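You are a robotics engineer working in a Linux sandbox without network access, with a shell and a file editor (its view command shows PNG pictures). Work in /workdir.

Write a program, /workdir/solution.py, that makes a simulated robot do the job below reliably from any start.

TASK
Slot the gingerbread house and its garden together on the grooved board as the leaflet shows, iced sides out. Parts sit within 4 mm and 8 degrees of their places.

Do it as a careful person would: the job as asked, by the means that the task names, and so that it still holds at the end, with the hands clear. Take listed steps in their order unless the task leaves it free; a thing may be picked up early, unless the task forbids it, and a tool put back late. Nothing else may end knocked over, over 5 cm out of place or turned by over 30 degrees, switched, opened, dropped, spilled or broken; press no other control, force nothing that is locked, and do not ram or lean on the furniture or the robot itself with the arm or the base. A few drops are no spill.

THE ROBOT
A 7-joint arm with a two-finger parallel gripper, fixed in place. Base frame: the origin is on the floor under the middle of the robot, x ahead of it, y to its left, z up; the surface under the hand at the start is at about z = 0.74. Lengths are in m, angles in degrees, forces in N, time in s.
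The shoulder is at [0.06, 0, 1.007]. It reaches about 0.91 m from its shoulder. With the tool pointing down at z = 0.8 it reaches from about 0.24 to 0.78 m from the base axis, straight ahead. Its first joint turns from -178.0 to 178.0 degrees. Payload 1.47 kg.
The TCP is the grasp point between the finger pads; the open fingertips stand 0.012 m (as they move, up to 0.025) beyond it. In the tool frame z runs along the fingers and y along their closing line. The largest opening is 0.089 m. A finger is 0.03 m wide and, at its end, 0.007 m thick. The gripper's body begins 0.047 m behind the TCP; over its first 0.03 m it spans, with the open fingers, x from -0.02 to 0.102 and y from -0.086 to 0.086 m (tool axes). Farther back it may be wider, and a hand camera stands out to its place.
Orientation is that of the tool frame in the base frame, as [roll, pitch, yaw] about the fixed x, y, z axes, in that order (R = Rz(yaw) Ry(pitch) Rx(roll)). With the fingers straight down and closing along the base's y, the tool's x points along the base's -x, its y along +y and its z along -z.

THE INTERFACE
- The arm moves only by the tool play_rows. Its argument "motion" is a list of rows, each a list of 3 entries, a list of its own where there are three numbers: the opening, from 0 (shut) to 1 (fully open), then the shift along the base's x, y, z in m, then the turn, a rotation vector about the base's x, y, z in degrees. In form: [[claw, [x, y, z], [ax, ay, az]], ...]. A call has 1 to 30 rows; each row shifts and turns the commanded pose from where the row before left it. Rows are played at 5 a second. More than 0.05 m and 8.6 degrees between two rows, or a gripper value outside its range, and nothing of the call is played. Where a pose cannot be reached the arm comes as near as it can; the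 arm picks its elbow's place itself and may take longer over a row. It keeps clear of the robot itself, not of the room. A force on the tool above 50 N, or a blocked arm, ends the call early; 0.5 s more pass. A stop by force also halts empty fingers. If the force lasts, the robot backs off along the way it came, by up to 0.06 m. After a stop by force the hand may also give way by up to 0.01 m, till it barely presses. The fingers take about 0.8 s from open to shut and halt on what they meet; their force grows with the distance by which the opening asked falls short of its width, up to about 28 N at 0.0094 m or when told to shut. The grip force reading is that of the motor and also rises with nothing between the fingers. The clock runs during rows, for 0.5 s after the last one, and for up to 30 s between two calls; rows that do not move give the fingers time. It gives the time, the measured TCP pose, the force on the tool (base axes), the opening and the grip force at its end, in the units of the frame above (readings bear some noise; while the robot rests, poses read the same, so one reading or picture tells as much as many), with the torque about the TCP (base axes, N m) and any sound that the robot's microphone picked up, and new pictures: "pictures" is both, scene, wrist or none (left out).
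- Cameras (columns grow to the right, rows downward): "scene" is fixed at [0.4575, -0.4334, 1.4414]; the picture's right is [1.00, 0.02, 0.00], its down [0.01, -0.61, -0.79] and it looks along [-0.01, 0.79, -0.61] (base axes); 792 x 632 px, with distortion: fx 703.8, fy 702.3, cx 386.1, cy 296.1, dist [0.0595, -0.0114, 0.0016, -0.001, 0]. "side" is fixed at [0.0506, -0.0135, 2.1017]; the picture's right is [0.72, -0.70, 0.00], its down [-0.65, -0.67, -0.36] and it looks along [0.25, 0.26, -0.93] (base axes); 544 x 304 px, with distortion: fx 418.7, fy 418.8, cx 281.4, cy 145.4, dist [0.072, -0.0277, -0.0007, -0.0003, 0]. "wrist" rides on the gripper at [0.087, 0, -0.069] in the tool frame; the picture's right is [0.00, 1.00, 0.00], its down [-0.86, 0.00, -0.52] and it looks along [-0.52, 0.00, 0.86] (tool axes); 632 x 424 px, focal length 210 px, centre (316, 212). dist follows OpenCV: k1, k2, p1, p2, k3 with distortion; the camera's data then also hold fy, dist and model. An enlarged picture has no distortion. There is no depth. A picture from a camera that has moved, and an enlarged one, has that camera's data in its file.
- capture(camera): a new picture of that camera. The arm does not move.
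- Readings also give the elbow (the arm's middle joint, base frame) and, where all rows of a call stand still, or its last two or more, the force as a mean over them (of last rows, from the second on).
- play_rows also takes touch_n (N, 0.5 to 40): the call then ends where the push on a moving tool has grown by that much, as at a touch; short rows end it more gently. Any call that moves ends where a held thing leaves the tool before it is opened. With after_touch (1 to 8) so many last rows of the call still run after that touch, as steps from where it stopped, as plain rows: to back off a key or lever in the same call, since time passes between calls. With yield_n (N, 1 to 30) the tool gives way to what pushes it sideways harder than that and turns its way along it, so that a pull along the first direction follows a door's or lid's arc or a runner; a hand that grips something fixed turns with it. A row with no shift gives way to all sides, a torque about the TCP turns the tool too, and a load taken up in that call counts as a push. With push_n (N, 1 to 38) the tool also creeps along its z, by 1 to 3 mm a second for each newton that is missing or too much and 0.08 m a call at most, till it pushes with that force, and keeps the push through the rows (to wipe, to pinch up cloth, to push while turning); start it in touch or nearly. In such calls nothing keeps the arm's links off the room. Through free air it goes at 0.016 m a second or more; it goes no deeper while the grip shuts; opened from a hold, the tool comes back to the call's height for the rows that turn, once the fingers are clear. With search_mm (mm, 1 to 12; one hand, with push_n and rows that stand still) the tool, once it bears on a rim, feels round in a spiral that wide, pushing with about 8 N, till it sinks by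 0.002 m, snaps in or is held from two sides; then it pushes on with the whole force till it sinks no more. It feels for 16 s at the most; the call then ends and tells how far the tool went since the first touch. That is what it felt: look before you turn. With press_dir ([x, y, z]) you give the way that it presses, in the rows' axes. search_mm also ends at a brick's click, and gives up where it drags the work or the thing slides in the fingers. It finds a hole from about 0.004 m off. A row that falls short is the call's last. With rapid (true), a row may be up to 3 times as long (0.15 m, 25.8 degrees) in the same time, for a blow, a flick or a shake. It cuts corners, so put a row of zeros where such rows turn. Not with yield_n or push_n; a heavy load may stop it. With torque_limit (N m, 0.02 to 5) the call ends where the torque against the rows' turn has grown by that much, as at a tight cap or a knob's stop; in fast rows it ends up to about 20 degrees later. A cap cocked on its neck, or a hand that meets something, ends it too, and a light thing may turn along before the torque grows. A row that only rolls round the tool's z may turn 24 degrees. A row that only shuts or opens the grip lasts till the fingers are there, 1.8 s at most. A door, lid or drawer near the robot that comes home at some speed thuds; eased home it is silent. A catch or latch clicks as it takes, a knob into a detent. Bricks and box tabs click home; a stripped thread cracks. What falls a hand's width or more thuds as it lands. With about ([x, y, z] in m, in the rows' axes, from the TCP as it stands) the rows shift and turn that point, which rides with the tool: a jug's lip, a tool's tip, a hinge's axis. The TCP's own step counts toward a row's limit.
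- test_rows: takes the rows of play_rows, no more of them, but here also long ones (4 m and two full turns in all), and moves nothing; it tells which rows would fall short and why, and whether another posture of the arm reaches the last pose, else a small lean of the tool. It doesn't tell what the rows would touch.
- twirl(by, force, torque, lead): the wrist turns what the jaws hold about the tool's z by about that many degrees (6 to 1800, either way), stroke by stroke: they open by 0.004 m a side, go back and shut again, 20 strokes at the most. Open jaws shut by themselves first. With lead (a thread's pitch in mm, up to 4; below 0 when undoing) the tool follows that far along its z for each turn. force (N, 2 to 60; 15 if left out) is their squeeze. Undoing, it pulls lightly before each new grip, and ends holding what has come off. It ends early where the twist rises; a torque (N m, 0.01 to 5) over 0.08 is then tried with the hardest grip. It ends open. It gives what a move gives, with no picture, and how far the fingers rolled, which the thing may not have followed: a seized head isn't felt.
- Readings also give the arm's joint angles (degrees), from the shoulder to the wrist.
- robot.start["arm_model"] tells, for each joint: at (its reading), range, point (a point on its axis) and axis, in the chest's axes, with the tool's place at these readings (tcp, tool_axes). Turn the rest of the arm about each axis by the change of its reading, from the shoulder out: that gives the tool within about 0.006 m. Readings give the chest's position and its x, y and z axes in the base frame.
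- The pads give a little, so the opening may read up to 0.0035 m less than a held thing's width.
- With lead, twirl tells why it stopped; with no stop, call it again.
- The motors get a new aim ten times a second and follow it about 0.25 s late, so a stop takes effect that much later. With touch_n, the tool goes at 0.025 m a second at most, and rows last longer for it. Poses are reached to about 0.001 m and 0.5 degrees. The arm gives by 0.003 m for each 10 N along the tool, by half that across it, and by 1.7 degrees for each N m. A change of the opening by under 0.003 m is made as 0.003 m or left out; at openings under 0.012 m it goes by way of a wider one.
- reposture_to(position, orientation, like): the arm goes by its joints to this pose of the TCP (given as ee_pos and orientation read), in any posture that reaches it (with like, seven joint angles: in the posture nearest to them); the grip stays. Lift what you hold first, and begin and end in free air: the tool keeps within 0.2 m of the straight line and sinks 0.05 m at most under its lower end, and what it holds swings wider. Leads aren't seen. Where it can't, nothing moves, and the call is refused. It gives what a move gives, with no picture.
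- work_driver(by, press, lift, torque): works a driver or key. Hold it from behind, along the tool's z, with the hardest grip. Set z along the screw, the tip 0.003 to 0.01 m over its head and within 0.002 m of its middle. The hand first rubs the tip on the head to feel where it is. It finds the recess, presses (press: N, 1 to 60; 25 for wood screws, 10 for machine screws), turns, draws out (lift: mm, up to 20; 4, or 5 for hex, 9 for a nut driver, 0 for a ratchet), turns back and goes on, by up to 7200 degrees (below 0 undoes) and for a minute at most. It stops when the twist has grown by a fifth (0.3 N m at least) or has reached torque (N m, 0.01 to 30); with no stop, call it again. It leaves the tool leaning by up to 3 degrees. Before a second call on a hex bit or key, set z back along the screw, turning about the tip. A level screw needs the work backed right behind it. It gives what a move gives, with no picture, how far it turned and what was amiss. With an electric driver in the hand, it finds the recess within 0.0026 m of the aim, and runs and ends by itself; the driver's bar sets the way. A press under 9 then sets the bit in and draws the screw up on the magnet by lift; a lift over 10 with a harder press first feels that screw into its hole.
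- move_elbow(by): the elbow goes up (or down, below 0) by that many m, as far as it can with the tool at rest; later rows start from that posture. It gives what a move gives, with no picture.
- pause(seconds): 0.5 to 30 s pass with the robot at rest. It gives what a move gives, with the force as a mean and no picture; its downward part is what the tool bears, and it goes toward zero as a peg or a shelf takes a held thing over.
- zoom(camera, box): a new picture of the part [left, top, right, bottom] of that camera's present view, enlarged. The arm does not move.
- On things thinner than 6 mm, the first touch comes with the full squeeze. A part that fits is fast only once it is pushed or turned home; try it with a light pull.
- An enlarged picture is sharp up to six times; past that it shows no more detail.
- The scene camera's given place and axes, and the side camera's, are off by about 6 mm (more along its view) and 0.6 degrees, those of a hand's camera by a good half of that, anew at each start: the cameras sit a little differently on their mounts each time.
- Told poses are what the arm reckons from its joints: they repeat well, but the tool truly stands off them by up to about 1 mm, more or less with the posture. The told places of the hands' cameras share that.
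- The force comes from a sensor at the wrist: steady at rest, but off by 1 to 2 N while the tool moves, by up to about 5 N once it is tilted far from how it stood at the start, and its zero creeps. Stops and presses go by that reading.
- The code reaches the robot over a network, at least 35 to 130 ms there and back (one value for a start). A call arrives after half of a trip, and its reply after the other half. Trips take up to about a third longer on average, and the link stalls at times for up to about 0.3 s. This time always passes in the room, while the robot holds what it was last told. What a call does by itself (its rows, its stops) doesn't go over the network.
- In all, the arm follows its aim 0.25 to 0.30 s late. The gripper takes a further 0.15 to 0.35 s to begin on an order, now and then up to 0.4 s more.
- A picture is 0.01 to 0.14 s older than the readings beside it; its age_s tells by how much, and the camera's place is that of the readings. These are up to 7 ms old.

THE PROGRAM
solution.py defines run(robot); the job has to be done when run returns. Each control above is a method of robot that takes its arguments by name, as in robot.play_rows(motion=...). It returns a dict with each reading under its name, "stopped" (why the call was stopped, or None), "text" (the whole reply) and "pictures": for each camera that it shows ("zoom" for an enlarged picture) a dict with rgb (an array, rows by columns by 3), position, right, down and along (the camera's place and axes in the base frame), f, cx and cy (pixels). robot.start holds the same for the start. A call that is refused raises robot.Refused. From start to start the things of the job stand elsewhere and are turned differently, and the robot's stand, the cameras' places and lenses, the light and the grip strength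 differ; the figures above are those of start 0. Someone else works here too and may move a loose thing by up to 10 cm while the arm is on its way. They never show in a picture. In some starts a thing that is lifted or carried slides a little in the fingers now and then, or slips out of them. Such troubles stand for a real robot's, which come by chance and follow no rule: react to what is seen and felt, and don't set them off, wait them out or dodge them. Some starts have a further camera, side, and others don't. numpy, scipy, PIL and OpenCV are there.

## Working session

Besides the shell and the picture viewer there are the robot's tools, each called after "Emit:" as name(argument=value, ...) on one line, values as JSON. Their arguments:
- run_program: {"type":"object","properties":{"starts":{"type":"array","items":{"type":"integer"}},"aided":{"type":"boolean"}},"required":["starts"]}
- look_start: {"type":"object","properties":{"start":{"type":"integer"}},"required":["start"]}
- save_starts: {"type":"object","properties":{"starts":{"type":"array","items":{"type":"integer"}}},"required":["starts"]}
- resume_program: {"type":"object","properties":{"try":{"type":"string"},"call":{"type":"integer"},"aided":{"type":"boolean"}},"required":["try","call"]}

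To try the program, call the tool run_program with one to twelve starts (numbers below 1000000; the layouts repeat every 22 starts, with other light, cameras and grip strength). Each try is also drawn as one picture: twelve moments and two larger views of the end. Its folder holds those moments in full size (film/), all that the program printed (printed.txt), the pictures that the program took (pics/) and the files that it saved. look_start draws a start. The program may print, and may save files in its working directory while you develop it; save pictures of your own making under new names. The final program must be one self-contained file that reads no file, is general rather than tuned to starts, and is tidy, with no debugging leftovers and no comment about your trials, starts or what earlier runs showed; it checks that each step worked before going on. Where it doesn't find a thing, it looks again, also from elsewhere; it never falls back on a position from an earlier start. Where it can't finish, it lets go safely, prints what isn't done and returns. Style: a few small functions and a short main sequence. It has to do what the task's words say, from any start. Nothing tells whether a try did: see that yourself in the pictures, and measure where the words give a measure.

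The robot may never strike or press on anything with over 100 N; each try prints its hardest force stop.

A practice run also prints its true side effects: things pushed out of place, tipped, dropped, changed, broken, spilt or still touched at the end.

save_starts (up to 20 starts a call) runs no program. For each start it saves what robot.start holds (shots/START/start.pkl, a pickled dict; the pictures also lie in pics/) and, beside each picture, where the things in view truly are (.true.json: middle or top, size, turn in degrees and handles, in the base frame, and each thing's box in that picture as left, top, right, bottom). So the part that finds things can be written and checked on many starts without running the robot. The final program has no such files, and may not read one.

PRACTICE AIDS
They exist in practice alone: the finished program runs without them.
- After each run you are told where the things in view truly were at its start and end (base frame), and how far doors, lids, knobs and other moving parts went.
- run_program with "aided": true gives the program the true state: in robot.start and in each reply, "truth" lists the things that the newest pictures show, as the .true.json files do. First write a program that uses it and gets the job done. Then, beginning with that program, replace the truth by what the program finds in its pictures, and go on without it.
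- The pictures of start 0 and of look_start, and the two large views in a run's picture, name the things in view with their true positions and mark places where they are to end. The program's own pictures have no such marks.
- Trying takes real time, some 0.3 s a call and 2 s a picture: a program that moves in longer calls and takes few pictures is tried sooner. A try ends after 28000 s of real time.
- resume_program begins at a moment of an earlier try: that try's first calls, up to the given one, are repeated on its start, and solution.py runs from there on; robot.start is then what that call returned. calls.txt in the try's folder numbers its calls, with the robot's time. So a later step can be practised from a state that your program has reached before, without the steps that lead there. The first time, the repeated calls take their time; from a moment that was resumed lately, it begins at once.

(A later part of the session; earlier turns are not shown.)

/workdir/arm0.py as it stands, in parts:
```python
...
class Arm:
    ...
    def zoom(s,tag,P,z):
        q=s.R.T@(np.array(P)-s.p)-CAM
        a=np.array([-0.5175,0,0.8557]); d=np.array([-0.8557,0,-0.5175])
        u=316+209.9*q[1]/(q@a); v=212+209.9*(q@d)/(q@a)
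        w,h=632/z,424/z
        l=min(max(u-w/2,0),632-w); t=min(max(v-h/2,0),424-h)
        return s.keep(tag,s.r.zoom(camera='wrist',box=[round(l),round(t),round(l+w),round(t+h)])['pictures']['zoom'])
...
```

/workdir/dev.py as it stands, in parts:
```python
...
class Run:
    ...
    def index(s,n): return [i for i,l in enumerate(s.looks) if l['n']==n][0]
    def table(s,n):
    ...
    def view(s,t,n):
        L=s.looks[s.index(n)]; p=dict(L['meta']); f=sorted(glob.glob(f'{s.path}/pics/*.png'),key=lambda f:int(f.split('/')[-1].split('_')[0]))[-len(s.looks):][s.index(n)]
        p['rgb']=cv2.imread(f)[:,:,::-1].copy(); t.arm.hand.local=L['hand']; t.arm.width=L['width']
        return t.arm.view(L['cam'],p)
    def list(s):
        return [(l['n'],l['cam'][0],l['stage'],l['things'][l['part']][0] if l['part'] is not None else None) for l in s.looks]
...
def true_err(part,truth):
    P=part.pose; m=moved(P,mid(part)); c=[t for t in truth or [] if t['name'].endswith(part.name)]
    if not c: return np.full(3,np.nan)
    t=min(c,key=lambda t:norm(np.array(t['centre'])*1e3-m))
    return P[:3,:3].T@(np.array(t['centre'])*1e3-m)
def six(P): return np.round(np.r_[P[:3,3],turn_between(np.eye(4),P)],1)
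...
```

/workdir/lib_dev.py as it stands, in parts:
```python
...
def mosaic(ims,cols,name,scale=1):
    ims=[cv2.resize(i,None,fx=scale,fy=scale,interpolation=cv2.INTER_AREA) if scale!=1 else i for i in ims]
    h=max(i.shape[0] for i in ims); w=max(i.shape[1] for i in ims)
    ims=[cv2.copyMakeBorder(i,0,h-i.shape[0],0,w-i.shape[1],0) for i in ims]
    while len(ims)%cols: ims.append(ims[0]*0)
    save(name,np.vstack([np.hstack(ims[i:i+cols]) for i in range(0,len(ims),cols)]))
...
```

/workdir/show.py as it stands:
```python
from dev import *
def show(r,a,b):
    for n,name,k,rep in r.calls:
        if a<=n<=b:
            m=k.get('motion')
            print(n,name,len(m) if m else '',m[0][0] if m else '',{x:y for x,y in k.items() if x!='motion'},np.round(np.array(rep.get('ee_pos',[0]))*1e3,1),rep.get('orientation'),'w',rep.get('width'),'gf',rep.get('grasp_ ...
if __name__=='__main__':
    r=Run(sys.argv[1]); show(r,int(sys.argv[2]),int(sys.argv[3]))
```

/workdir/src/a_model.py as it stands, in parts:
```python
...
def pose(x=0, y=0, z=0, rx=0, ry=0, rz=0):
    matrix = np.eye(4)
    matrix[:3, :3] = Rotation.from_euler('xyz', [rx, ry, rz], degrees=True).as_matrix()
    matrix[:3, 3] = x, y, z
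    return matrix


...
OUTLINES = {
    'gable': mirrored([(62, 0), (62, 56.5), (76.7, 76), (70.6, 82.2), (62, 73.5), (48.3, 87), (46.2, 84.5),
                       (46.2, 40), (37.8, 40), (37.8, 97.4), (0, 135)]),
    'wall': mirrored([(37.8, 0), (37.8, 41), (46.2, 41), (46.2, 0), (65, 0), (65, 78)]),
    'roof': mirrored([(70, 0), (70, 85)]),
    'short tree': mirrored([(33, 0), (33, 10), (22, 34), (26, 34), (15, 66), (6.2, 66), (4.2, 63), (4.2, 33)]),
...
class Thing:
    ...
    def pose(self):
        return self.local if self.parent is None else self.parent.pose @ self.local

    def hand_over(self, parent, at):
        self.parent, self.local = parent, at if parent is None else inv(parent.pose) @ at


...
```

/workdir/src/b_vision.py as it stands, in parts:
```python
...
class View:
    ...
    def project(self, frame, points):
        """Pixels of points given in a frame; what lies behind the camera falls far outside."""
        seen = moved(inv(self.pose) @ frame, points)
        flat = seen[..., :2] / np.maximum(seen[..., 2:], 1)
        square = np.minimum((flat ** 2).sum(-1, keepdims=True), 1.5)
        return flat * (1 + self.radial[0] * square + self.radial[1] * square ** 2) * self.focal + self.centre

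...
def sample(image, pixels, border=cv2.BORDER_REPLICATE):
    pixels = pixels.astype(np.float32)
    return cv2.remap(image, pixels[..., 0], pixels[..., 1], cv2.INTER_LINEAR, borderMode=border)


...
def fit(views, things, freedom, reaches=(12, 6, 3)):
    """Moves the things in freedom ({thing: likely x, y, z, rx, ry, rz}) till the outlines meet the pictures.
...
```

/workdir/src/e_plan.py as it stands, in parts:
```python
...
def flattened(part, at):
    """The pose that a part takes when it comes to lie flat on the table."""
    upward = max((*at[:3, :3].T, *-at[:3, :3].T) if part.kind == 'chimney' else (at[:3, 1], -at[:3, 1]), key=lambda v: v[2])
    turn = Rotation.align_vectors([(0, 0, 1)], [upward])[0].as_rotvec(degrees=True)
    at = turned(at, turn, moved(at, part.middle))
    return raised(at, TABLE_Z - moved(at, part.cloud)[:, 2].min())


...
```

```bash
cd /workdir && cat t_v.py; python3 -c "
from dev import *
r=Run('025_start0'); print(r.list()[:70])
for n in (37,43,123,125,127,129):
    L=r.looks[r.index(n)]; print(n,{k:(np.round(v,4) if not isinstance(v,str) else v) for k,v in L['meta'].items()})
    print([t for t in L['truth'] if 'window' in t['name']])
"
```

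```text
from dev import *
r=Run('025_start0'); t,part=r.table(129); ns=(123,125,127,129); views=[r.view(t,n) for n in ns]; truth=r.looks[r.index(129)]['truth']
P=flattened(part,part.pose); part.hand_over(None,P); e=true_err(part,truth); part.local=P@pose(*e); print(e,[x for x in truth if 'window' in x['name']][0])
print(fit(views,t.things,{part:(0.7,0.01,0.7,0.01,1,0.01)},(3,3))[part],true_err(part,truth))
ims=[]
for v in views[0],views[2]:
    c=v.project(part.pose,part.middle).astype(int); sl=np.s_[max(0,2*c[1]-300):2*c[1]+300,max(0,2*c[0]-320):2*c[0]+320]
    ims.append(overlay(v,t.things,2)[sl]); m=cv2.resize(np.uint8(v.maps['brown']*255),None,fx=2,fy=2); ims.append(np.dstack([m]*3)[sl])
mosaic([cv2.resize(i,(640,600)) for i in ims],2,'v')
[(2, 'w', None, None), (4, 'w', None, None), (6, 'w', None, None), (7, 's', None, None), (10, 'w', None, None), (12, 'w', None, None), (14, 'w', None, None), (16, 'w', None, None), (20, 'w', 'take', 'window gable'), (29, 'w', 'locate', 'window gable'), (31, 'w', 'locate', 'window gable'), (33, 'w', 'locate', 'window gable'), (35, 'w', 'locate', 'window gable'), (37, 'w', 'locate', 'window gable'), (39, 'w', 'locate', 'window gable'), (41, 'w', 'locate', 'window gable'), (43, 'w', 'locate', 'window gable'), (45, 'w', 'locate', 'window gable'), (47, 'w', 'locate', 'window gable'), (49, 'w', 'locate', 'window gable'), (51, 'w', 'locate', 'window gable'), (53, 'w', 'locate', 'window gable'), (55, 'w', 'locate', 'window gable'), (57, 'w', 'locate', 'window gable'), (59, 'w', 'locate', 'window gable'), (62, 'w', 'take', 'window gable'), (71, 'w', 'locate', 'window gable'), (73, 'w', 'locate', 'window gable'), (75, 'w', 'locate', 'window gable'), (77, 'w', 'locate', 'window gable'), (79, 'w', 'locate', 'window gable'), (81, 'w', 'locate',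 'window gable'), (83, 'w', 'locate', 'window gable'), (85, 'w', 'locate', 'window gable'), (91, 'w', 'locate', 'window gable'), (93, 'w', 'locate', 'window gable'), (95, 'w', 'locate', 'window gable'), (97, 'w', 'locate', 'window gable'), (99, 'w', 'locate', 'window gable'), (101, 'w', 'locate', 'window gable'), (103, 'w', 'locate', 'window gable'), (105, 'w', 'locate', 'window gable'), (108, 'w', 'take', 'window gable'), (115, 'w', 'locate', 'window gable'), (117, 'w', 'locate', 'window gable'), (119, 'w', 'locate', 'window gable'), (121, 'w', 'locate', 'window gable'), (123, 'w', 'locate', 'window gable'), (125, 'w', 'locate', 'window gable'), (127, 'w', 'locate', 'window gable'), (129, 'w', 'locate', 'window gable'), (132, 'w', 'take', 'window gable'), (139, 'w', 'locate', 'window gable'), (141, 'w', 'locate', 'window gable'), (143, 'w', 'locate', 'window gable'), (145, 'w', 'locate', 'window gable'), (147, 'w', 'locate', 'window gable'), (149, 'w', 'locate', 'window gable'), (151, 'w', 'locate', 'window gable'), (153, 'w', 'locate', 'window gable'), (157, 'w', 'take', 'window gable'), (164, 'w', 'locate', 'window gable'), (166, 'w', 'locate', 'window gable'), (168, 'w', 'locate', 'window gable'), (170, 'w', 'locate', 'window gable'), (172, 'w', 'locate', 'window gable'), (174, 'w', 'locate', 'window gable'), (176, 'w', 'locate', 'window gable'), (178, 'w', 'locate', 'window gable'), (184, 'w', 'locate', 'window gable')]
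37 {'position': array([0.4414, 0.282 , 1.1845]), 'right': array([ 0.594 , -0.8044, -0.0018]), 'down': array([-0.7832, -0.5788,  0.2275]), 'along': array([-0.1839, -0.1338, -0.9738]), 'f': np.float64(690.0), 'cx': np.float64(108.9), 'cy': np.float64(430.6), 'age_s': np.float64(0.038)}
[{'name': 'gingerbread window gable', 'centre': [0.528, 0.194, 0.746], 'size': [0.154, 0.007, 0.135], 'yaw': -87.0, 'tilt': 93, 'foot_top_z': [0.737, 0.756]}]
43 {'position': array([0.4373, 0.1547, 1.1703]), 'right': array([ 0.3766, -0.9263,  0.0049]), 'down': array([-0.8399, -0.3392,  0.4238]), 'along': array([-0.391 , -0.1638, -0.9057]), 'f': np.float64(660.1), 'cx': np.float64(323.9), 'cy': np.float64(666.6), 'age_s': np.float64(0.016)}
[{'name': 'gingerbread window gable', 'centre': [0.528, 0.194, 0.746], 'size': [0.154, 0.007, 0.135], 'yaw': -87.0, 'tilt': 93, 'foot_top_z': [0.737, 0.756]}]
123 {'position': array([0.4095, 0.2747, 1.0641]), 'right': array([ 0.6194, -0.785 , -0.0089]), 'down': array([-0.757 , -0.6003,  0.2581]), 'along': array([-0.2079, -0.1531, -0.9661]), 'f': np.float64(526.7), 'cx': np.float64(96.5), 'cy': np.float64(403.9), 'age_s': np.float64(0.04)}
[{'name': 'gingerbread window gable', 'centre': [0.512, 0.192, 0.743], 'size': [0.154, 0.007, 0.135], 'yaw': -88.0, 'tilt': 90, 'foot_top_z': [0.74, 0.747]}]
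125 {'position': array([0.5684, 0.216 , 1.0494]), 'right': array([ 0.3938, -0.9192, -0.0059]), 'down': array([-0.8232, -0.3555,  0.4428]), 'along': array([-0.4092, -0.1695, -0.8965]), 'f': np.float64(477.2), 'cx': np.float64(316.0), 'cy': np.float64(339.3), 'age_s': np.float64(0.015)}
[{'name': 'gingerbread window gable', 'centre': [0.512, 0.192, 0.743], 'size': [0.154, 0.007, 0.135], 'yaw': -88.0, 'tilt': 90, 'foot_top_z': [0.74, 0.747]}]
127 {'position': array([0.5001, 0.0612, 1.064 ]), 'right': array([ 0.138 , -0.9904, -0.0022]), 'down': array([-0.9569, -0.1339,  0.2577]), 'along': array([-0.2556, -0.0335, -0.9662]), 'f': np.float64(526.5), 'cx': np.float64(534.2), 'cy': np.float64(403.9), 'age_s': np.float64(0.033)}
[{'name': 'gingerbread window gable', 'centre': [0.512, 0.192, 0.743], 'size': [0.154, 0.007, 0.135], 'yaw': -88.0, 'tilt': 90, 'foot_top_z': [0.74, 0.747]}]
129 {'position': array([0.4355, 0.1596, 1.0509]), 'right': array([ 0.3918, -0.92  , -0.0012]), 'down': array([-0.8315, -0.3547,  0.4274]), 'along': array([-0.3937, -0.1665, -0.9041]), 'f': np.float64(484.2), 'cx': np.float64(318.3), 'cy': np.float64(489.0), 'age_s': np.float64(0.028)}
[{'name': 'gingerbread window gable', 'centre': [0.512, 0.192, 0.743], 'size': [0.154, 0.007, 0.135], 'yaw': -88.0, 'tilt': 90, 'foot_top_z': [0.74, 0.747]}]
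```

```bash
cd /workdir && cat > t_v.py <<'E'
from dev import *
r=Run('025_start0'); t,part=r.table(129); ns=(123,125,127,129); views=[r.view(t,n) for n in ns]; truth=r.looks[r.index(129)]['truth']
P=flattened(part,part.pose); part.hand_over(None,P); e=true_err(part,truth); part.local=P@pose(*e)
print(part.pose[:3,1], six(part.pose))
ims=[]; S=4
xs=np.arange(-85,85,1/S); zs=np.arange(145,-10,-1/S)
for v in views:
    up=math.copysign(3.5,part.pose[2,1])
    g=np.stack(np.meshgrid(xs,zs),-1); g=np.insert(g,1,up,2)
    im=sample(v.rgb,v.project(part.pose,g)).clip(0,255).astype(np.uint8)
    o=np.array(OUTLINES['gable']); px=np.c_[(o[:,0]+85)*S,(145-o[:,1])*S]
    cv2.polylines(im,[np.round(px*16).astype(np.int32)],True,(255,255,0),1,cv2.LINE_AA,4)
    ims.append(im)
mosaic(ims,2,'v')
E
python3 t_v.py
```

```text
[ 0. -0.  1.] [579.4 194.7 743.   70.3 -67.6 -67.6]
```

View /workdir/pics/v.png

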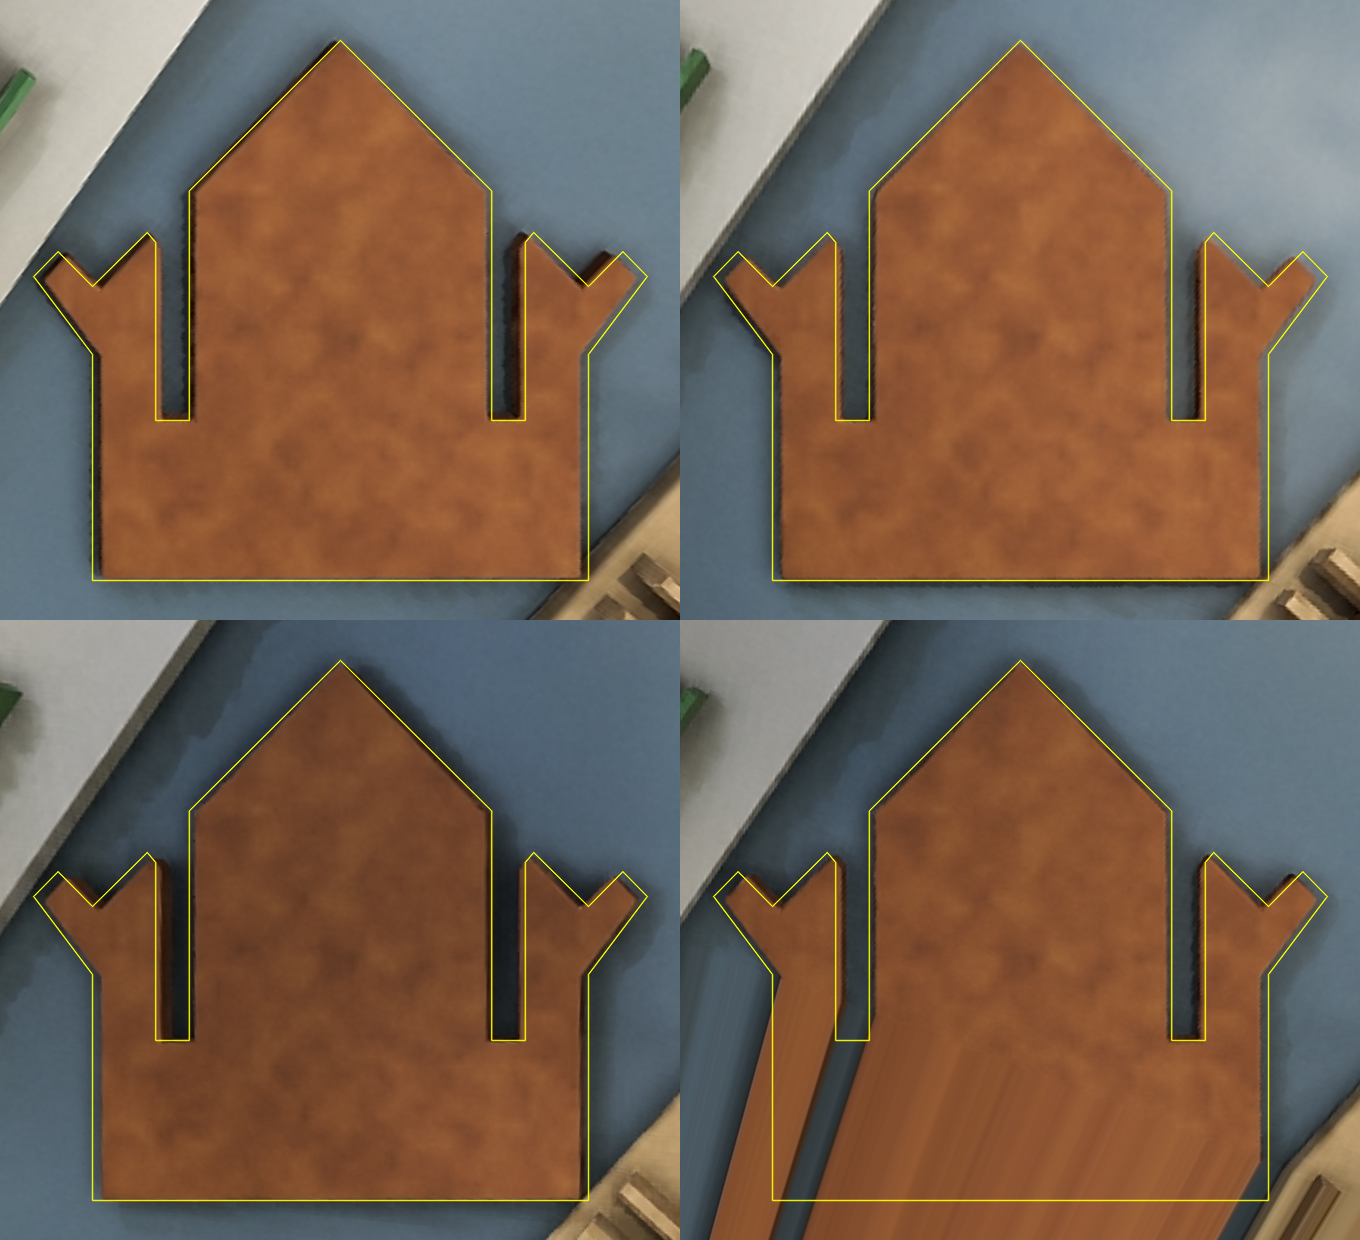

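```bash
cd /workdir && ls runs/025_start0 runs | head -80; cat runs/025_start0/printed.txt | head; cat > t_v2.py <<'E'
from dev import *
r=Run('025_start0')
def width(n0,ns):
    t,part=r.table(n0); views=[r.view(t,n) for n in ns]
    best=[]
    base=part.solids['brown'][0].copy()
    L=r.looks[r.index(n0)]
    t2,p2=r.table([l['n'] for l in r.looks if l['n']>n0][0]); part.hand_over(None,p2.pose); P=part.local
    for s in (1.0,0.99,0.98,0.97,0.96,0.95):
        part.solids['brown']=[base*(s,1,1)]; part.local=P
        best.append((s,round(fit(views,t.things,{part:(3,3,3,3,3,3)},(8,4,3))[part],2),np.round(true_err(part,L['truth']),1)))
    print(n0,best)
width(43,(37,39,41,43)); width(85,(79,81,83,85)); width(129,(123,125,127,129))
E
python3 t_v2.py
```

```text
runs:
002_start0
003_start7
004_start3
005_start3
006_start3
007_start3
008_start0
008_start1
008_start10
008_start2
008_start3
008_start4
008_start5
008_start6
008_start7
008_start8
008_start9
009_start3
010_start7
010_start9
011_start7
011_start9
012_start3
012_start7
012_start9
013_start3
014_start0
014_start1
014_start4
015_start0
016_start0
017_start0
017_start2
018_start3
018_start7
018_start9
019_start3
020_start3
021_start7
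022_start0
023_start0
024_start0
025_start0

runs/025_start0:
calls.txt
dev.log
film
film.png
looks.pkl
pics
printed.txt
solution.py
Looking for the window gable: let fall.
Looking for the window gable: it could not be gripped.
Looking for the window gable: it could not be gripped.
Looking for the window gable: it could not be gripped.
Looking for the window gable: it could not be gripped.
Looking for the window gable: it could not be gripped.
Looking for the window gable: it could not be gripped.
Looking for the window gable: it could not be gripped.
Stopped: the window gable would not stay at its place. Not in place: window gable, door gable, wall, wall, roof, roof, chimney, short tree, tall tree, fence, fence, dog.
43 [(1.0, np.float64(0.81), array([ 0.4,  0.5, -0.1])), (0.99, np.float64(0.81), array([ 0.3, -0.8, -0.3])), (0.98, np.float64(0.7), array([ 0.1, -1.8, -0.3])), (0.97, np.float64(0.58), array([-0.3, -2.6, -0.2])), (0.96, np.float64(0.54), array([-0.6, -3.7, -0.1])), (0.95, np.float64(0.51), array([-0.8, -4.8,  0. ]))]
85 [(1.0, np.float64(0.2), array([  1.4,   2.3, -17.2])), (0.99, np.float64(0.21), array([  0.8,   1.9, -16.6])), (0.98, np.float64(0.2), array([  0.4,   1.4, -21.1])), (0.97, np.float64(0.25), array([ -0.1,   0.6, -18.3])), (0.96, np.float64(0.27), array([ -0.2,  -1. , -17.1])), (0.95, np.float64(0.22), array([ -0.3,  -1.7, -19.1]))]
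129 [(1.0, np.float64(0.46), array([0.9, 2.6, 1. ])), (0.99, np.float64(0.51), array([0.3, 2. , 0.7])), (0.98, np.float64(0.67), array([-0.1,  1.2,  0.5])), (0.97, np.float64(0.7), array([-0.1,  0.2,  0.5])), (0.96, np.float64(0.73), array([-0.2, -1.3,  0.5])), (0.95, np.float64(0.66), array([-0.1, -2.9,  0.1]))]
```

```bash
cd /workdir && cat > solution.py <<'E'
def run(robot):
    print(robot.start['width'])
E
head -c 600 runs/025_start0/calls.txt; grep -n "held" runs/018_start*/dev.log | head -50
```

```text
1 7.2 s play_rows
2 7.3 s capture
3 10.3 s play_rows
4 10.3 s capture
5 13.3 s play_rows
6 13.4 s capture
7 13.4 s capture
8 20.6 s play_rows
9 23.9 s play_rows
10 24.0 s capture
11 27.8 s play_rows
12 27.8 s capture
13 31.6 s play_rows
14 31.7 s capture
15 35.5 s play_rows
16 35.5 s capture
17 43.1 s test_rows
18 49.7 s play_rows
19 52.7 s play_rows
20 52.8 s capture
21 56.3 s play_rows
22 58.1 s play_rows
23 59.9 s play_rows
24 62.8 s play_rows
25 64.2 s play_rows
26 66.5 s play_rows
27 68.7 s play_rows
28 71.7 s play_rows
29 71.7 s capture
30 74.1 s play_rows
31 74.2 s capture
32 76.6 s plaruns/018_start3/dev.log:5:  held n=22 w 5.6/7.0
runs/018_start3/dev.log:13:  held n=44 w 5.1/7.0
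runs/018_start3/dev.log:21:  held n=65 w 6.1/7.0
runs/018_start3/dev.log:29:  held n=88 w 6.1/7.0
runs/018_start3/dev.log:37:  held n=111 w 6.1/7.0
runs/018_start3/dev.log:45:  held n=134 w 5.1/7.0
runs/018_start3/dev.log:53:   ! 157 stopped in row 3: the held thing left the tool; the commanded pose is now the measured one [] t 349.4
runs/018_start3/dev.log:54:  held n=159 w 34.4/36.0
runs/018_start3/dev.log:62:  held n=181 w 6.1/7.0
runs/018_start3/dev.log:70:  held n=202 w 6.1/7.0
runs/018_start3/dev.log:78:  held n=224 w 5.6/7.0
runs/018_start3/dev.log:86:  held n=246 w 6.1/7.0
runs/018_start3/dev.log:99:  held n=283 w 5.6/7.0
runs/018_start7/dev.log:5:  held n=21 w 6.5/7.0
runs/018_start7/dev.log:13:  held n=42 w 6.5/7.0
runs/018_start7/dev.log:21:  held n=64 w 6.5/7.0
runs/018_start7/dev.log:29:  held n=87 w 6.5/7.0
runs/018_start7/dev.log:37:  held n=114 w 6.5/7.0
runs/018_start7/dev.log:45:  held n=137 w 6.5/7.0
runs/018_start7/dev.log:53:   ! 160 stopped in row 3: the held thing left the tool; the commanded pose is now the measured one [] t 348.2
runs/018_start7/dev.log:54:  held n=162 w 35.7/36.0
runs/018_start7/dev.log:62:  held n=184 w 6.5/7.0
runs/018_start7/dev.log:75:  held n=222 w 6.5/7.0
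runs/018_start7/dev.log:83:  held n=245 w 6.5/7.0
runs/018_start7/dev.log:91:  held n=266 w 6.5/7.0
runs/018_start7/dev.log:103:  held n=300 w 6.5/7.0
runs/018_start9/dev.log:5:  held n=23 w 5.9/7.0
runs/018_start9/dev.log:13:  held n=45 w 6.5/7.0
runs/018_start9/dev.log:21:  held n=67 w 5.9/7.0
runs/018_start9/dev.log:29:  held n=91 w 5.9/7.0
runs/018_start9/dev.log:37:  held n=114 w 5.9/7.0
runs/018_start9/dev.log:45:  held n=138 w 6.5/7.0
runs/018_start9/dev.log:53:   ! 161 stopped in row 3: the held thing left the tool; the commanded pose is now the measured one [] t 348.9
runs/018_start9/dev.log:54:  held n=163 w 35.3/36.0
runs/018_start9/dev.log:62:  held n=185 w 6.5/7.0
runs/018_start9/dev.log:63:   ! 186 stopped in row 17: the held thing left the tool; the commanded pose is now the measured on [] t 404.8
runs/018_start9/dev.log:70:  held n=209 w 6.5/7.0
runs/018_start9/dev.log:82:  held n=242 w 6.5/7.0
runs/018_start9/dev.log:90:  held n=266 w 5.9/7.0
runs/018_start9/dev.log:103:  held n=304 w 6.5/7.0
runs/018_start9/dev.log:111:  held n=326 w 5.9/7.0
```

Emit:
resume_program(try="025_start0", call=69)

```text
start 0: the program ran to its end; ended at 140 s after 0 calls; force stops 0; side effects: none; picture: runs/026_start0/film.png
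truly, at the start (base frame, m): grooved board middle [0.391, 0.315, 0.749], turned -143.0 degrees; gingerbread fence middle [0.159, 0.476, 0.767], turned -26.0 degrees; gingerbread dog middle [0.185, 0.526, 0.778], turned -26.0 degrees; gingerbread wall middle [0.209, 0.577, 0.787], turned -26.0 degrees; gingerbread roof middle [0.234, 0.628, 0.79], turned -26.0 degrees; gingerbread door gable middle [0.259, 0.678, 0.815], turned -26.0 degrees; gingerbread fence middle [0.578, 0.054, 0.767], turned -45.0 degrees; gingerbread short tree middle [0.616, 0.091, 0.781], turned -45.0 degrees; gingerbread tall tree middle [0.654, 0.128, 0.797], turned -45.0 degrees; gingerbread wall middle [0.692, 0.165, 0.787], turned -45.0 degrees; gingerbread roof middle [0.73, 0.202, 0.79], turned -45.0 degrees; gingerbread window gable middle [0.767, 0.24, 0.815], turned -45.0 degrees; gingerbread chimney middle [0.364, 0.514, 0.762], turned -51.0 degrees; cooling rack middle [0.673, 0.147, 0.75], turned -45.0 degrees
truly, at the end (base frame, m): grooved board middle [0.391, 0.315, 0.749], turned -143.0 degrees; gingerbread fence middle [0.159, 0.476, 0.767], turned -26.0 degrees; gingerbread dog middle [0.185, 0.526, 0.778], turned -26.0 degrees; gingerbread wall middle [0.209, 0.577, 0.787], turned -26.0 degrees; gingerbread roof middle [0.234, 0.628, 0.79], turned -26.0 degrees; gingerbread door gable middle [0.259, 0.678, 0.815], turned -26.0 degrees; gingerbread fence middle [0.578, 0.054, 0.767], turned -45.0 degrees; gingerbread short tree middle [0.616, 0.091, 0.781], turned -45.0 degrees; gingerbread tall tree middle [0.654, 0.128, 0.797], turned -45.0 degrees; gingerbread wall middle [0.692, 0.165, 0.787], turned -45.0 degrees; gingerbread roof middle [0.734, 0.207, 0.79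], turned -45.0 degrees; gingerbread window gable middle [0.53, 0.195, 0.746], turned -87.0 degrees; gingerbread chimney middle [0.364, 0.514, 0.762], turned -51.0 degrees; cooling rack middle [0.673, 0.147, 0.75], turned -45.0 degrees; leaflet middle [0.637, 0.576, 0.873], turned -52.0 degrees
0.0867
```

```bash
cd /workdir && python3 show.py 018_start3 155 166 | cut -c1-200; python3 show.py 018_start7 158 168 | cut -c1-200;  python3 show.py 018_start9 159 168 | cut -c1-200; python3 show.py 025_start0 226 231 | cut -c1-200; grep -A8 "== chimney" runs/01[0-2]_start*/dev.log | grep -i "held\|width" | head
```

```text
155 capture   {'camera': 'wrist'} [0.] None w None gf None F None None None
156 play_rows 13 0.63 {'touch_n': 4} [357.6 394.  770. ] [-179.9, 0.1, 155.7] w 0.056 gf 0.0 F [0.3, -0.4, 0.0] None [39.3, 23.5, 13.6, 122.9, -9.6, 34.7, -95.9]
157 play_rows 3 0.39 {} [357.7 394.  770.2] [-179.9, 0.1, 155.7] w 0.0368 gf 0.0 F [0.3, -0.3, 0.0] stopped in row 3: the held thing left the tool; th [39.3, 23.4, 13.7, 122.9, -9.6, 34.7, -95.9]
158 play_rows 3 0.39 {} [357.7 394.  770.2] [-179.9, 0.1, 155.7] w 0.0344 gf 1.2 F [0.2, -0.4, 0.0] None [39.3, 23.5, 13.7, 122.9, -9.6, 34.7, -95.9]
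159 play_rows 6 0.39 {} [358.1 394.5 783.7] [-179.9, 0.1, 155.7] w 0.0344 gf 1.2 F [0.3, 0.4, -0.4] None [38.8, 21.7, 14.3, 122.7, -8.9, 36.6, -96.4]
160 play_rows 30 0.39 {} [498.2  75.2 951.9] [-179.7, -0.2, 47.0] w 0.0344 gf 0.8 F [0.3, 0.3, -0.3] None [11.9, -3.7, -2.3, 123.7, 0.3, 60.0, -37.5]
161 play_rows 7 0.39 {} [504.2  20.3 951.5] [180.0, 0.2, 29.4] w 0.0344 gf 1.7 F [0.2, 0.4, -0.7] None [8.1, -3.6, -5.3, 123.6, -0.5, 60.2, -26.4]
162 capture   {'camera': 'wrist'} [0.] None w None gf None F None None None
163 play_rows 2 0.39 {} [503.4  20.6 946.5] [180.0, 0.2, 29.4] w 0.0344 gf 1.3 F [0.4, 0.2, -0.7] None [8.1, -3.4, -5.3, 124.3, -0.5, 59.3, -26.3]
164 play_rows 1 0.39 {} [503.2  20.5 946.4] [180.0, 0.2, 29.4] w 0.0344 gf 1.5 F [0.3, 0.2, -0.6] None [8.1, -3.5, -5.3, 124.3, -0.5, 59.3, -26.3]
165 play_rows 20 0.39 {'touch_n': 4} [503.4  20.8 908.9] [180.0, 0.2, 29.4] w 0.0344 gf 1.0 F [0.3, 0.6, 1.3] None [8.0, -0.7, -5.3, 127.8, -0.2, 53.1, -26.6]
166 play_rows 3 0.54 {} [503.3  20.7 908.7] [180.0, 0.2, 29.4] w 0.0483 gf 0.0 F [0.3, 0.2, 0.0] None [8.0, -0.7, -5.3, 127.8, -0.2, 53.1, -26.6]
158 capture   {'camera': 'wrist'} [0.] None w None gf None F None None None
159 play_rows 14 0.63 {'touch_n': 4} [403.8 590.5 769.3] [-179.9, 0.1, 60.0] w 0.0559 gf 0.0 F [0.1, 0.2, 0.4] None [37.5, 64.5, 41.4, 62.0, -40.4, 66.8, 16.9]
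160 play_rows 3 0.39 {} [403.8 590.5 769.4] [-179.9, 0.1, 60.0] w 0.0433 gf 0.1 F [0.2, 0.2, 0.3] stopped in row 3: the held thing left the tool; th [37.5, 64.5, 41.4, 62.0, -40.3, 66.8, 16.9]
161 play_rows 3 0.39 {} [403.8 590.5 769.4] [-179.9, 0.1, 60.0] w 0.0357 gf 1.4 F [0.3, 0.3, 0.1] None [37.5, 64.5, 41.4, 62.0, -40.3, 66.8, 16.9]
162 play_rows 6 0.39 {} [404.1 590.3 783.6] [-179.9, 0.1, 60.0] w 0.0357 gf 1.7 F [-0.2, 0.2, 0.2] None [37.4, 63.2, 41.7, 61.9, -39.7, 68.1, 16.6]
163 play_rows 25 0.39 {} [446.5 129.  951.3] [-179.9, 0.1, -38.0] w 0.0357 gf 1.8 F [0.1, -0.1, 0.4] None [-19.6, -13.5, 35.9, 131.1, 9.2, 60.1, 48.9]
164 capture   {'camera': 'wrist'} [0.] None w None gf None F None None None
165 play_rows 2 0.39 {} [446.1 129.9 946.4] [-179.8, 0.1, -38.5] w 0.0357 gf 1.4 F [0.2, -0.1, 0.4] None [-19.6, -13.2, 36.2, 131.7, 9.2, 59.2, 49.6]
166 play_rows 1 0.39 {} [446.  129.7 946.5] [-179.9, 0.1, -38.5] w 0.0357 gf 2.0 F [-0.1, 0.0, 0.5] None [-19.6, -13.2, 36.2, 131.7, 9.2, 59.3, 49.6]
167 play_rows 20 0.39 {'touch_n': 4} [446.5 129.7 909.6] [-179.9, 0.0, -38.5] w 0.0353 gf 1.7 F [0.1, 0.2, 3.2] None [-19.6, -9.7, 37.3, 135.3, 7.5, 52.6, 51.1]
168 play_rows 3 0.54 {} [446.4 129.8 908.2] [-179.9, 0.0, -38.5] w 0.0483 gf 0.1 F [0.1, 0.2, 0.6] None [-19.6, -9.6, 37.3, 135.5, 7.4, 52.3, 51.2]
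159 capture   {'camera': 'wrist'} [0.] None w None gf None F None None None
160 play_rows 13 0.63 {'touch_n': 4} [544.  303.8 769.6] [179.9, 0.1, 103.8] w 0.0561 gf 0.0 F [0.1, -0.4, -0.5] None [40.2, 34.7, -9.0, 103.7, 7.4, 42.1, -76.4]
161 play_rows 3 0.39 {} [544.  303.7 769.8] [179.9, 0.1, 103.8] w 0.0431 gf 0.0 F [0.1, -0.4, -0.5] stopped in row 3: the held thing left the tool; th [40.2, 34.7, -9.0, 103.7, 7.3, 42.1, -76.4]
162 play_rows 3 0.39 {} [544.  303.8 769.8] [179.9, 0.1, 103.8] w 0.0353 gf 0.9 F [0.0, -0.3, -0.7] None [40.2, 34.7, -9.0, 103.7, 7.3, 42.1, -76.4]
163 play_rows 6 0.39 {} [543.7 304.  784. ] [179.9, 0.1, 103.8] w 0.0353 gf 0.8 F [0.2, -0.2, -0.8] None [40.3, 33.1, -9.1, 103.6, 6.9, 43.8, -76.1]
164 play_rows 30 0.39 {} [526.3  62.5 951.5] [179.9, -0.2, -3.5] w 0.0353 gf 0.3 F [-0.1, -0.1, -0.9] None [31.7, 1.0, -24.1, 118.5, 0.3, 60.4, 11.0]
165 play_rows 25 0.39 {} [ 509.5 -158.4  951.3] [180.0, 0.1, -106.4] w 0.0353 gf 0.6 F [0.2, -0.1, -0.8] None [15.7, 2.7, -35.7, 117.0, 2.0, 60.8, 85.5]
166 capture   {'camera': 'wrist'} [0.] None w None gf None F None None None
167 play_rows 2 0.39 {} [ 510.4 -159.3  946.7] [179.9, 0.1, -106.4] w 0.0353 gf 0.7 F [-0.2, -0.1, -0.8] None [15.5, 3.4, -35.7, 117.1, 2.4, 60.2, 85.1]
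168 play_rows 1 0.39 {} [ 510.5 -159.1  947. ] [180.0, 0.1, -106.4] w 0.0353 gf 0.7 F [-0.1, -0.1, -0.8] None [15.6, 3.3, -35.7, 117.2, 2.4, 60.2, 85.1]
226 play_rows 12 0.98 {} [476.3 175.6 768. ] [179.5, -38.1, 8.2] w 0.087 gf 0.0 F [-0.6, -0.5, 1.5] None [-12.1, 17.0, 32.6, 141.2, -133.3, 20.2, 138.3]
227 play_rows 20 0.98 {'touch_n': 3} [476.4 175.6 759.7] [179.6, -38.0, 8.1] w 0.087 gf 0.5 F [-0.4, -0.4, 2.0] stopped in row 16: the force on the tool changed b [-12.3, 18.8, 32.8, 140.9, -134.9, 21
228 play_rows 3 0.98 {} [474.5 174.5 761.6] [179.5, -38.0, 8.2] w 0.087 gf 0.1 F [-0.3, -0.5, 1.1] None [-12.3, 18.1, 32.9, 141.3, -134.7, 21.3, 139.4]
229 play_rows 3 0.0 {} [474.1 176.7 764.7] [179.8, -37.9, 8.2] w 0.0678 gf 24.5 F [-1.8, 1.7, 7.9] None [-12.4, 17.7, 33.0, 141.2, -134.2, 20.5, 138.9]
230 play_rows 3 0.98 {} [473.9 176.3 764.8] [179.8, -37.8, 8.1] w 0.0867 gf 0.1 F [-0.4, -0.2, 1.4] None [-12.5, 17.6, 33.0, 141.3, -134.2, 20.4, 139.0]
231 play_rows 8 0.98 {} [474.8 175.9 813.8] [179.8, -37.8, 7.7] w 0.0867 gf 0.1 F [-0.6, -0.5, 1.2] None [-12.3, 7.4, 31.4, 142.7, -122.7, 12.0, 129.8]
runs/012_start7/dev.log-  held [-0.0 -0.9 44.2 7.9 -7.9 89.8] w 33.4 aim err [2.4 -2.4 -0.6 -0.1 0.0 0.4]
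runs/012_start7/dev.log-  held [1.8 0.0 56.9 -0.0 20.0 0.0] w 6.5 aim err [-3.0 1.7 1.1 -0.1 -0.1 0.2]
```

```bash
cd /workdir && cat > solution.py <<'E'
Z=[[0,0,0],[0,0,0]]
def run(robot):
    def go(c,n=3,z=0):
        r=robot.play_rows(motion=[[c,[0,0,z],[0,0,0]]]*n)
        print(c,n,z,'w',r['width'],'gf',r['grasp_force'],'F',r['wrist_force'],r['ee_pos'],str(r['stopped'])[:50]); return r
    for c in (0.84,0.83,0.82,0.81,0.80):
        go(c); go(c); go(0.98)
    go(0.81); go(0.81)
    go(0.81,5,0.004); go(0.81,5,0.02)
    robot.capture(camera='wrist'); robot.zoom(camera='scene',box=[330,130,560,330])
E
```

```text
(no output)
```

Emit:
resume_program(try="025_start0", call=65)

```text
start 0: the program ran to its end; ended at 160 s after 21 calls; force stops 0; side effects: none; picture: runs/027_start0/film.png
truly, at the start (base frame, m): grooved board middle [0.391, 0.315, 0.749], turned -143.0 degrees; gingerbread fence middle [0.159, 0.476, 0.767], turned -26.0 degrees; gingerbread dog middle [0.185, 0.526, 0.778], turned -26.0 degrees; gingerbread wall middle [0.209, 0.577, 0.787], turned -26.0 degrees; gingerbread roof middle [0.234, 0.628, 0.79], turned -26.0 degrees; gingerbread door gable middle [0.259, 0.678, 0.815], turned -26.0 degrees; gingerbread fence middle [0.578, 0.054, 0.767], turned -45.0 degrees; gingerbread short tree middle [0.616, 0.091, 0.781], turned -45.0 degrees; gingerbread tall tree middle [0.654, 0.128, 0.797], turned -45.0 degrees; gingerbread wall middle [0.692, 0.165, 0.787], turned -45.0 degrees; gingerbread roof middle [0.73, 0.202, 0.79], turned -45.0 degrees; gingerbread window gable middle [0.767, 0.24, 0.815], turned -45.0 degrees; gingerbread chimney middle [0.364, 0.514, 0.762], turned -51.0 degrees; cooling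 rack middle [0.673, 0.147, 0.75], turned -45.0 degrees
truly, at the end (base frame, m): grooved board middle [0.391, 0.315, 0.749], turned -143.0 degrees; gingerbread fence middle [0.159, 0.476, 0.767], turned -26.0 degrees; gingerbread dog middle [0.185, 0.526, 0.778], turned -26.0 degrees; gingerbread wall middle [0.209, 0.577, 0.787], turned -26.0 degrees; gingerbread roof middle [0.234, 0.628, 0.79], turned -26.0 degrees; gingerbread door gable middle [0.259, 0.678, 0.815], turned -26.0 degrees; gingerbread fence middle [0.578, 0.054, 0.767], turned -45.0 degrees; gingerbread short tree middle [0.616, 0.091, 0.781], turned -45.0 degrees; gingerbread tall tree middle [0.654, 0.128, 0.797], turned -45.0 degrees; gingerbread wall middle [0.692, 0.165, 0.787], turned -45.0 degrees; gingerbread roof middle [0.734, 0.207, 0.79], turned -45.0 degrees; gingerbread window gable middle [0.522, 0.194, 0.746], turned -89.0 degrees; gingerbread chimney middle [0.364, 0.514, 0.762], turned -51.0 degrees; cooling rack middle [0.673, 0.147, 0.75], turned -45.0 degrees; leaflet middle [0.637, 0.576, 0.873], turned -52.0 degrees
0.84 3 0 w 0.0752 gf 2.2 F [-1.2, 0.9, 3.3] [0.4996, 0.1941, 0.7642] None
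0.84 3 0 w 0.0752 gf 2.4 F [-1.4, 1.0, 3.1] [0.4997, 0.1941, 0.7642] None
0.98 3 0 w 0.087 gf 0.0 F [-0.5, -0.3, 0.7] [0.4997, 0.1941, 0.7632] None
0.83 3 0 w 0.0752 gf 2.0 F [-1.1, 1.0, 3.0] [0.4995, 0.1947, 0.7641] None
0.83 3 0 w 0.0752 gf 2.9 F [-0.9, 1.0, 3.4] [0.4995, 0.1946, 0.7641] None
0.98 3 0 w 0.087 gf 0.0 F [-0.5, -0.3, 0.9] [0.4996, 0.1937, 0.7635] None
0.82 3 0 w 0.0742 gf 3.6 F [-1.7, 0.8, 3.5] [0.4992, 0.1946, 0.7647] None
0.82 3 0 w 0.0742 gf 3.6 F [-1.2, 0.7, 3.9] [0.4993, 0.1946, 0.7647] None
0.98 3 0 w 0.087 gf 0.0 F [-0.6, -0.1, 0.7] [0.4995, 0.1935, 0.7634] None
0.81 3 0 w 0.0739 gf 4.0 F [-1.4, 0.4, 3.1] [0.4993, 0.1939, 0.7645] None
0.81 3 0 w 0.0739 gf 4.7 F [-1.5, 0.2, 3.2] [0.4993, 0.1939, 0.7645] None
0.98 3 0 w 0.0867 gf 0.0 F [-0.5, -0.1, 0.5] [0.4994, 0.1938, 0.7637] None
0.8 3 0 w 0.0736 gf 6.0 F [-1.6, 0.0, 4.0] [0.4997, 0.1943, 0.7649] None
0.8 3 0 w 0.0736 gf 6.0 F [-1.6, 0.1, 4.0] [0.4997, 0.1943, 0.765] None
0.98 3 0 w 0.087 gf 0.1 F [-0.4, -0.1, 0.9] [0.4996, 0.1938, 0.7634] None
0.81 3 0 w 0.0736 gf 4.3 F [-1.3, 0.7, 3.9] [0.4994, 0.1946, 0.7649] None
0.81 3 0 w 0.0736 gf 3.6 F [-1.4, 0.6, 3.6] [0.4994, 0.1945, 0.7649] None
0.81 5 0.004 w 0.0736 gf 3.0 F [-0.3, 0.0, -0.1] [0.4995, 0.194, 0.7834] None
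0.81 5 0.02 w 0.072 gf 0.2 F [-0.6, -0.3, 0.6] [0.4995, 0.1938, 0.8639] stopped in row 5: the held thing left the tool; th
```

```bash
cd /workdir && cat > solution.py <<'E'
def run(robot):
    def go(c,n=3,z=0,turn=(0,0,0),**k):
        r=robot.play_rows(motion=[[c,[0,0,z],list(turn)]]*n,**k)
        print(c,n,z,'w',r['width'],'gf',r['grasp_force'],'F',r['wrist_force'],r['moment'],r['ee_pos'],str(r['stopped'])[:50]); return r
    go(0.98,1,0.001)
    c=0.75
    go(c); go(c)
    go(c,5,0.004); robot.capture(camera='wrist'); go(c,5,0.02);robot.capture(camera='wrist'); go(c,5,0.02)
    robot.capture(camera='wrist'); robot.capture(camera='scene')
    go(c,10,0,(0,7,0)); go(c,5)
    robot.capture(camera='wrist'); robot.capture(camera='scene')
E
```

```text
(no output)
```

Emit:
resume_program(try="025_start0", call=65)

```text
start 0: the program ran to its end; ended at 145 s after 14 calls; force stops 0; side effects: gb back is still touched; picture: runs/028_start0/film.png
truly, at the start (base frame, m): grooved board middle [0.391, 0.315, 0.749], turned -143.0 degrees; gingerbread fence middle [0.159, 0.476, 0.767], turned -26.0 degrees; gingerbread dog middle [0.185, 0.526, 0.778], turned -26.0 degrees; gingerbread wall middle [0.209, 0.577, 0.787], turned -26.0 degrees; gingerbread roof middle [0.234, 0.628, 0.79], turned -26.0 degrees; gingerbread door gable middle [0.259, 0.678, 0.815], turned -26.0 degrees; gingerbread fence middle [0.578, 0.054, 0.767], turned -45.0 degrees; gingerbread short tree middle [0.616, 0.091, 0.781], turned -45.0 degrees; gingerbread tall tree middle [0.654, 0.128, 0.797], turned -45.0 degrees; gingerbread wall middle [0.692, 0.165, 0.787], turned -45.0 degrees; gingerbread roof middle [0.73, 0.202, 0.79], turned -45.0 degrees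; gingerbread window gable middle [0.767, 0.24, 0.815], turned -45.0 degrees; gingerbread chimney middle [0.364, 0.514, 0.762], turned -51.0 degrees; cooling rack middle [0.673, 0.147, 0.75], turned -45.0 degrees
truly, at the end (base frame, m): grooved board middle [0.391, 0.315, 0.749], turned -143.0 degrees; gingerbread fence middle [0.159, 0.476, 0.767], turned -26.0 degrees; gingerbread dog middle [0.185, 0.526, 0.778], turned -26.0 degrees; gingerbread wall middle [0.209, 0.577, 0.787], turned -26.0 degrees; gingerbread roof middle [0.234, 0.628, 0.79], turned -26.0 degrees; gingerbread door gable middle [0.259, 0.678, 0.815], turned -26.0 degrees; gingerbread fence middle [0.578, 0.054, 0.767], turned -45.0 degrees; gingerbread short tree middle [0.616, 0.091, 0.781], turned -45.0 degrees; gingerbread tall tree middle [0.654, 0.128, 0.797], turned -45.0 degrees; gingerbread wall middle [0.692, 0.165, 0.787], turned -45.0 degrees; gingerbread roof middle [0.734, 0.207, 0.79], turned -45.0 degrees; gingerbread window gable middle [0.492, 0.195, 0.951], turned -87.0 degrees; gingerbread chimney middle [0.364, 0.514, 0.762], turned -51.0 degrees; cooling rack middle [0.673, 0.147, 0.75], turned -45.0 degrees; leaflet middle [0.637, 0.576, 0.873], turned -52.0 degrees
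0.98 1 0.001 w 0.0877 gf 0.1 F [-0.7, -0.3, 0.6] [0.03, -0.01, 0.03] [0.4999, 0.1936, 0.7644] None
0.75 3 0 w 0.0717 gf 13.0 F [-0.7, 0.7, 3.5] [0.05, 0.05, 0.04] [0.4997, 0.1939, 0.7655] None
0.75 3 0 w 0.0717 gf 13.3 F [-0.9, 0.5, 3.2] [0.06, 0.0, 0.04] [0.4997, 0.1938, 0.7655] None
0.75 5 0.004 w 0.0717 gf 12.9 F [-0.4, -0.1, 0.1] [0.02, 0.05, 0.01] [0.4994, 0.194, 0.7844] None
0.75 5 0.02 w 0.0717 gf 12.4 F [-0.5, -0.3, 0.3] [0.03, 0.06, 0.03] [0.4996, 0.1933, 0.8853] None
0.75 5 0.02 w 0.0717 gf 12.4 F [-0.5, -0.1, 0.1] [-0.01, 0.04, 0.01] [0.4994, 0.1934, 0.9845] None
0.75 10 0 w 0.0717 gf 12.2 F [-0.7, -0.2, -0.7] [0.03, -0.08, 0.0] [0.4992, 0.1942, 0.9844] None
0.75 5 0 w 0.0717 gf 12.7 F [-0.7, -0.1, -0.7] [0.02, -0.07, 0.01] [0.4994, 0.1939, 0.9846] None
```

```bash
cd /workdir && ls runs/028_start0/pics | tail -20; python3 -c "
from lib_dev import *
import glob,cv2
fs=sorted(glob.glob('runs/028_start0/pics/*.png'))[-6:]
print(fs)
mosaic([cv2.resize(cv2.imread(f)[:,:,::-1],(632,424)) if 'wrist' in f else cv2.resize(cv2.imread(f)[40:340,250:700,::-1],(632,424)) for f in fs],2,'v')"
```

```text
090_wrist.json
090_wrist.png
093_wrist.json
093_wrist.png
095_wrist.json
095_wrist.png
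096_scene.json
096_scene.png
099_wrist.json
099_wrist.png
100_scene.json
100_scene.png
['runs/028_start0/pics/090_wrist.png', 'runs/028_start0/pics/093_wrist.png', 'runs/028_start0/pics/095_wrist.png', 'runs/028_start0/pics/096_scene.png', 'runs/028_start0/pics/099_wrist.png', 'runs/028_start0/pics/100_scene.png']
```

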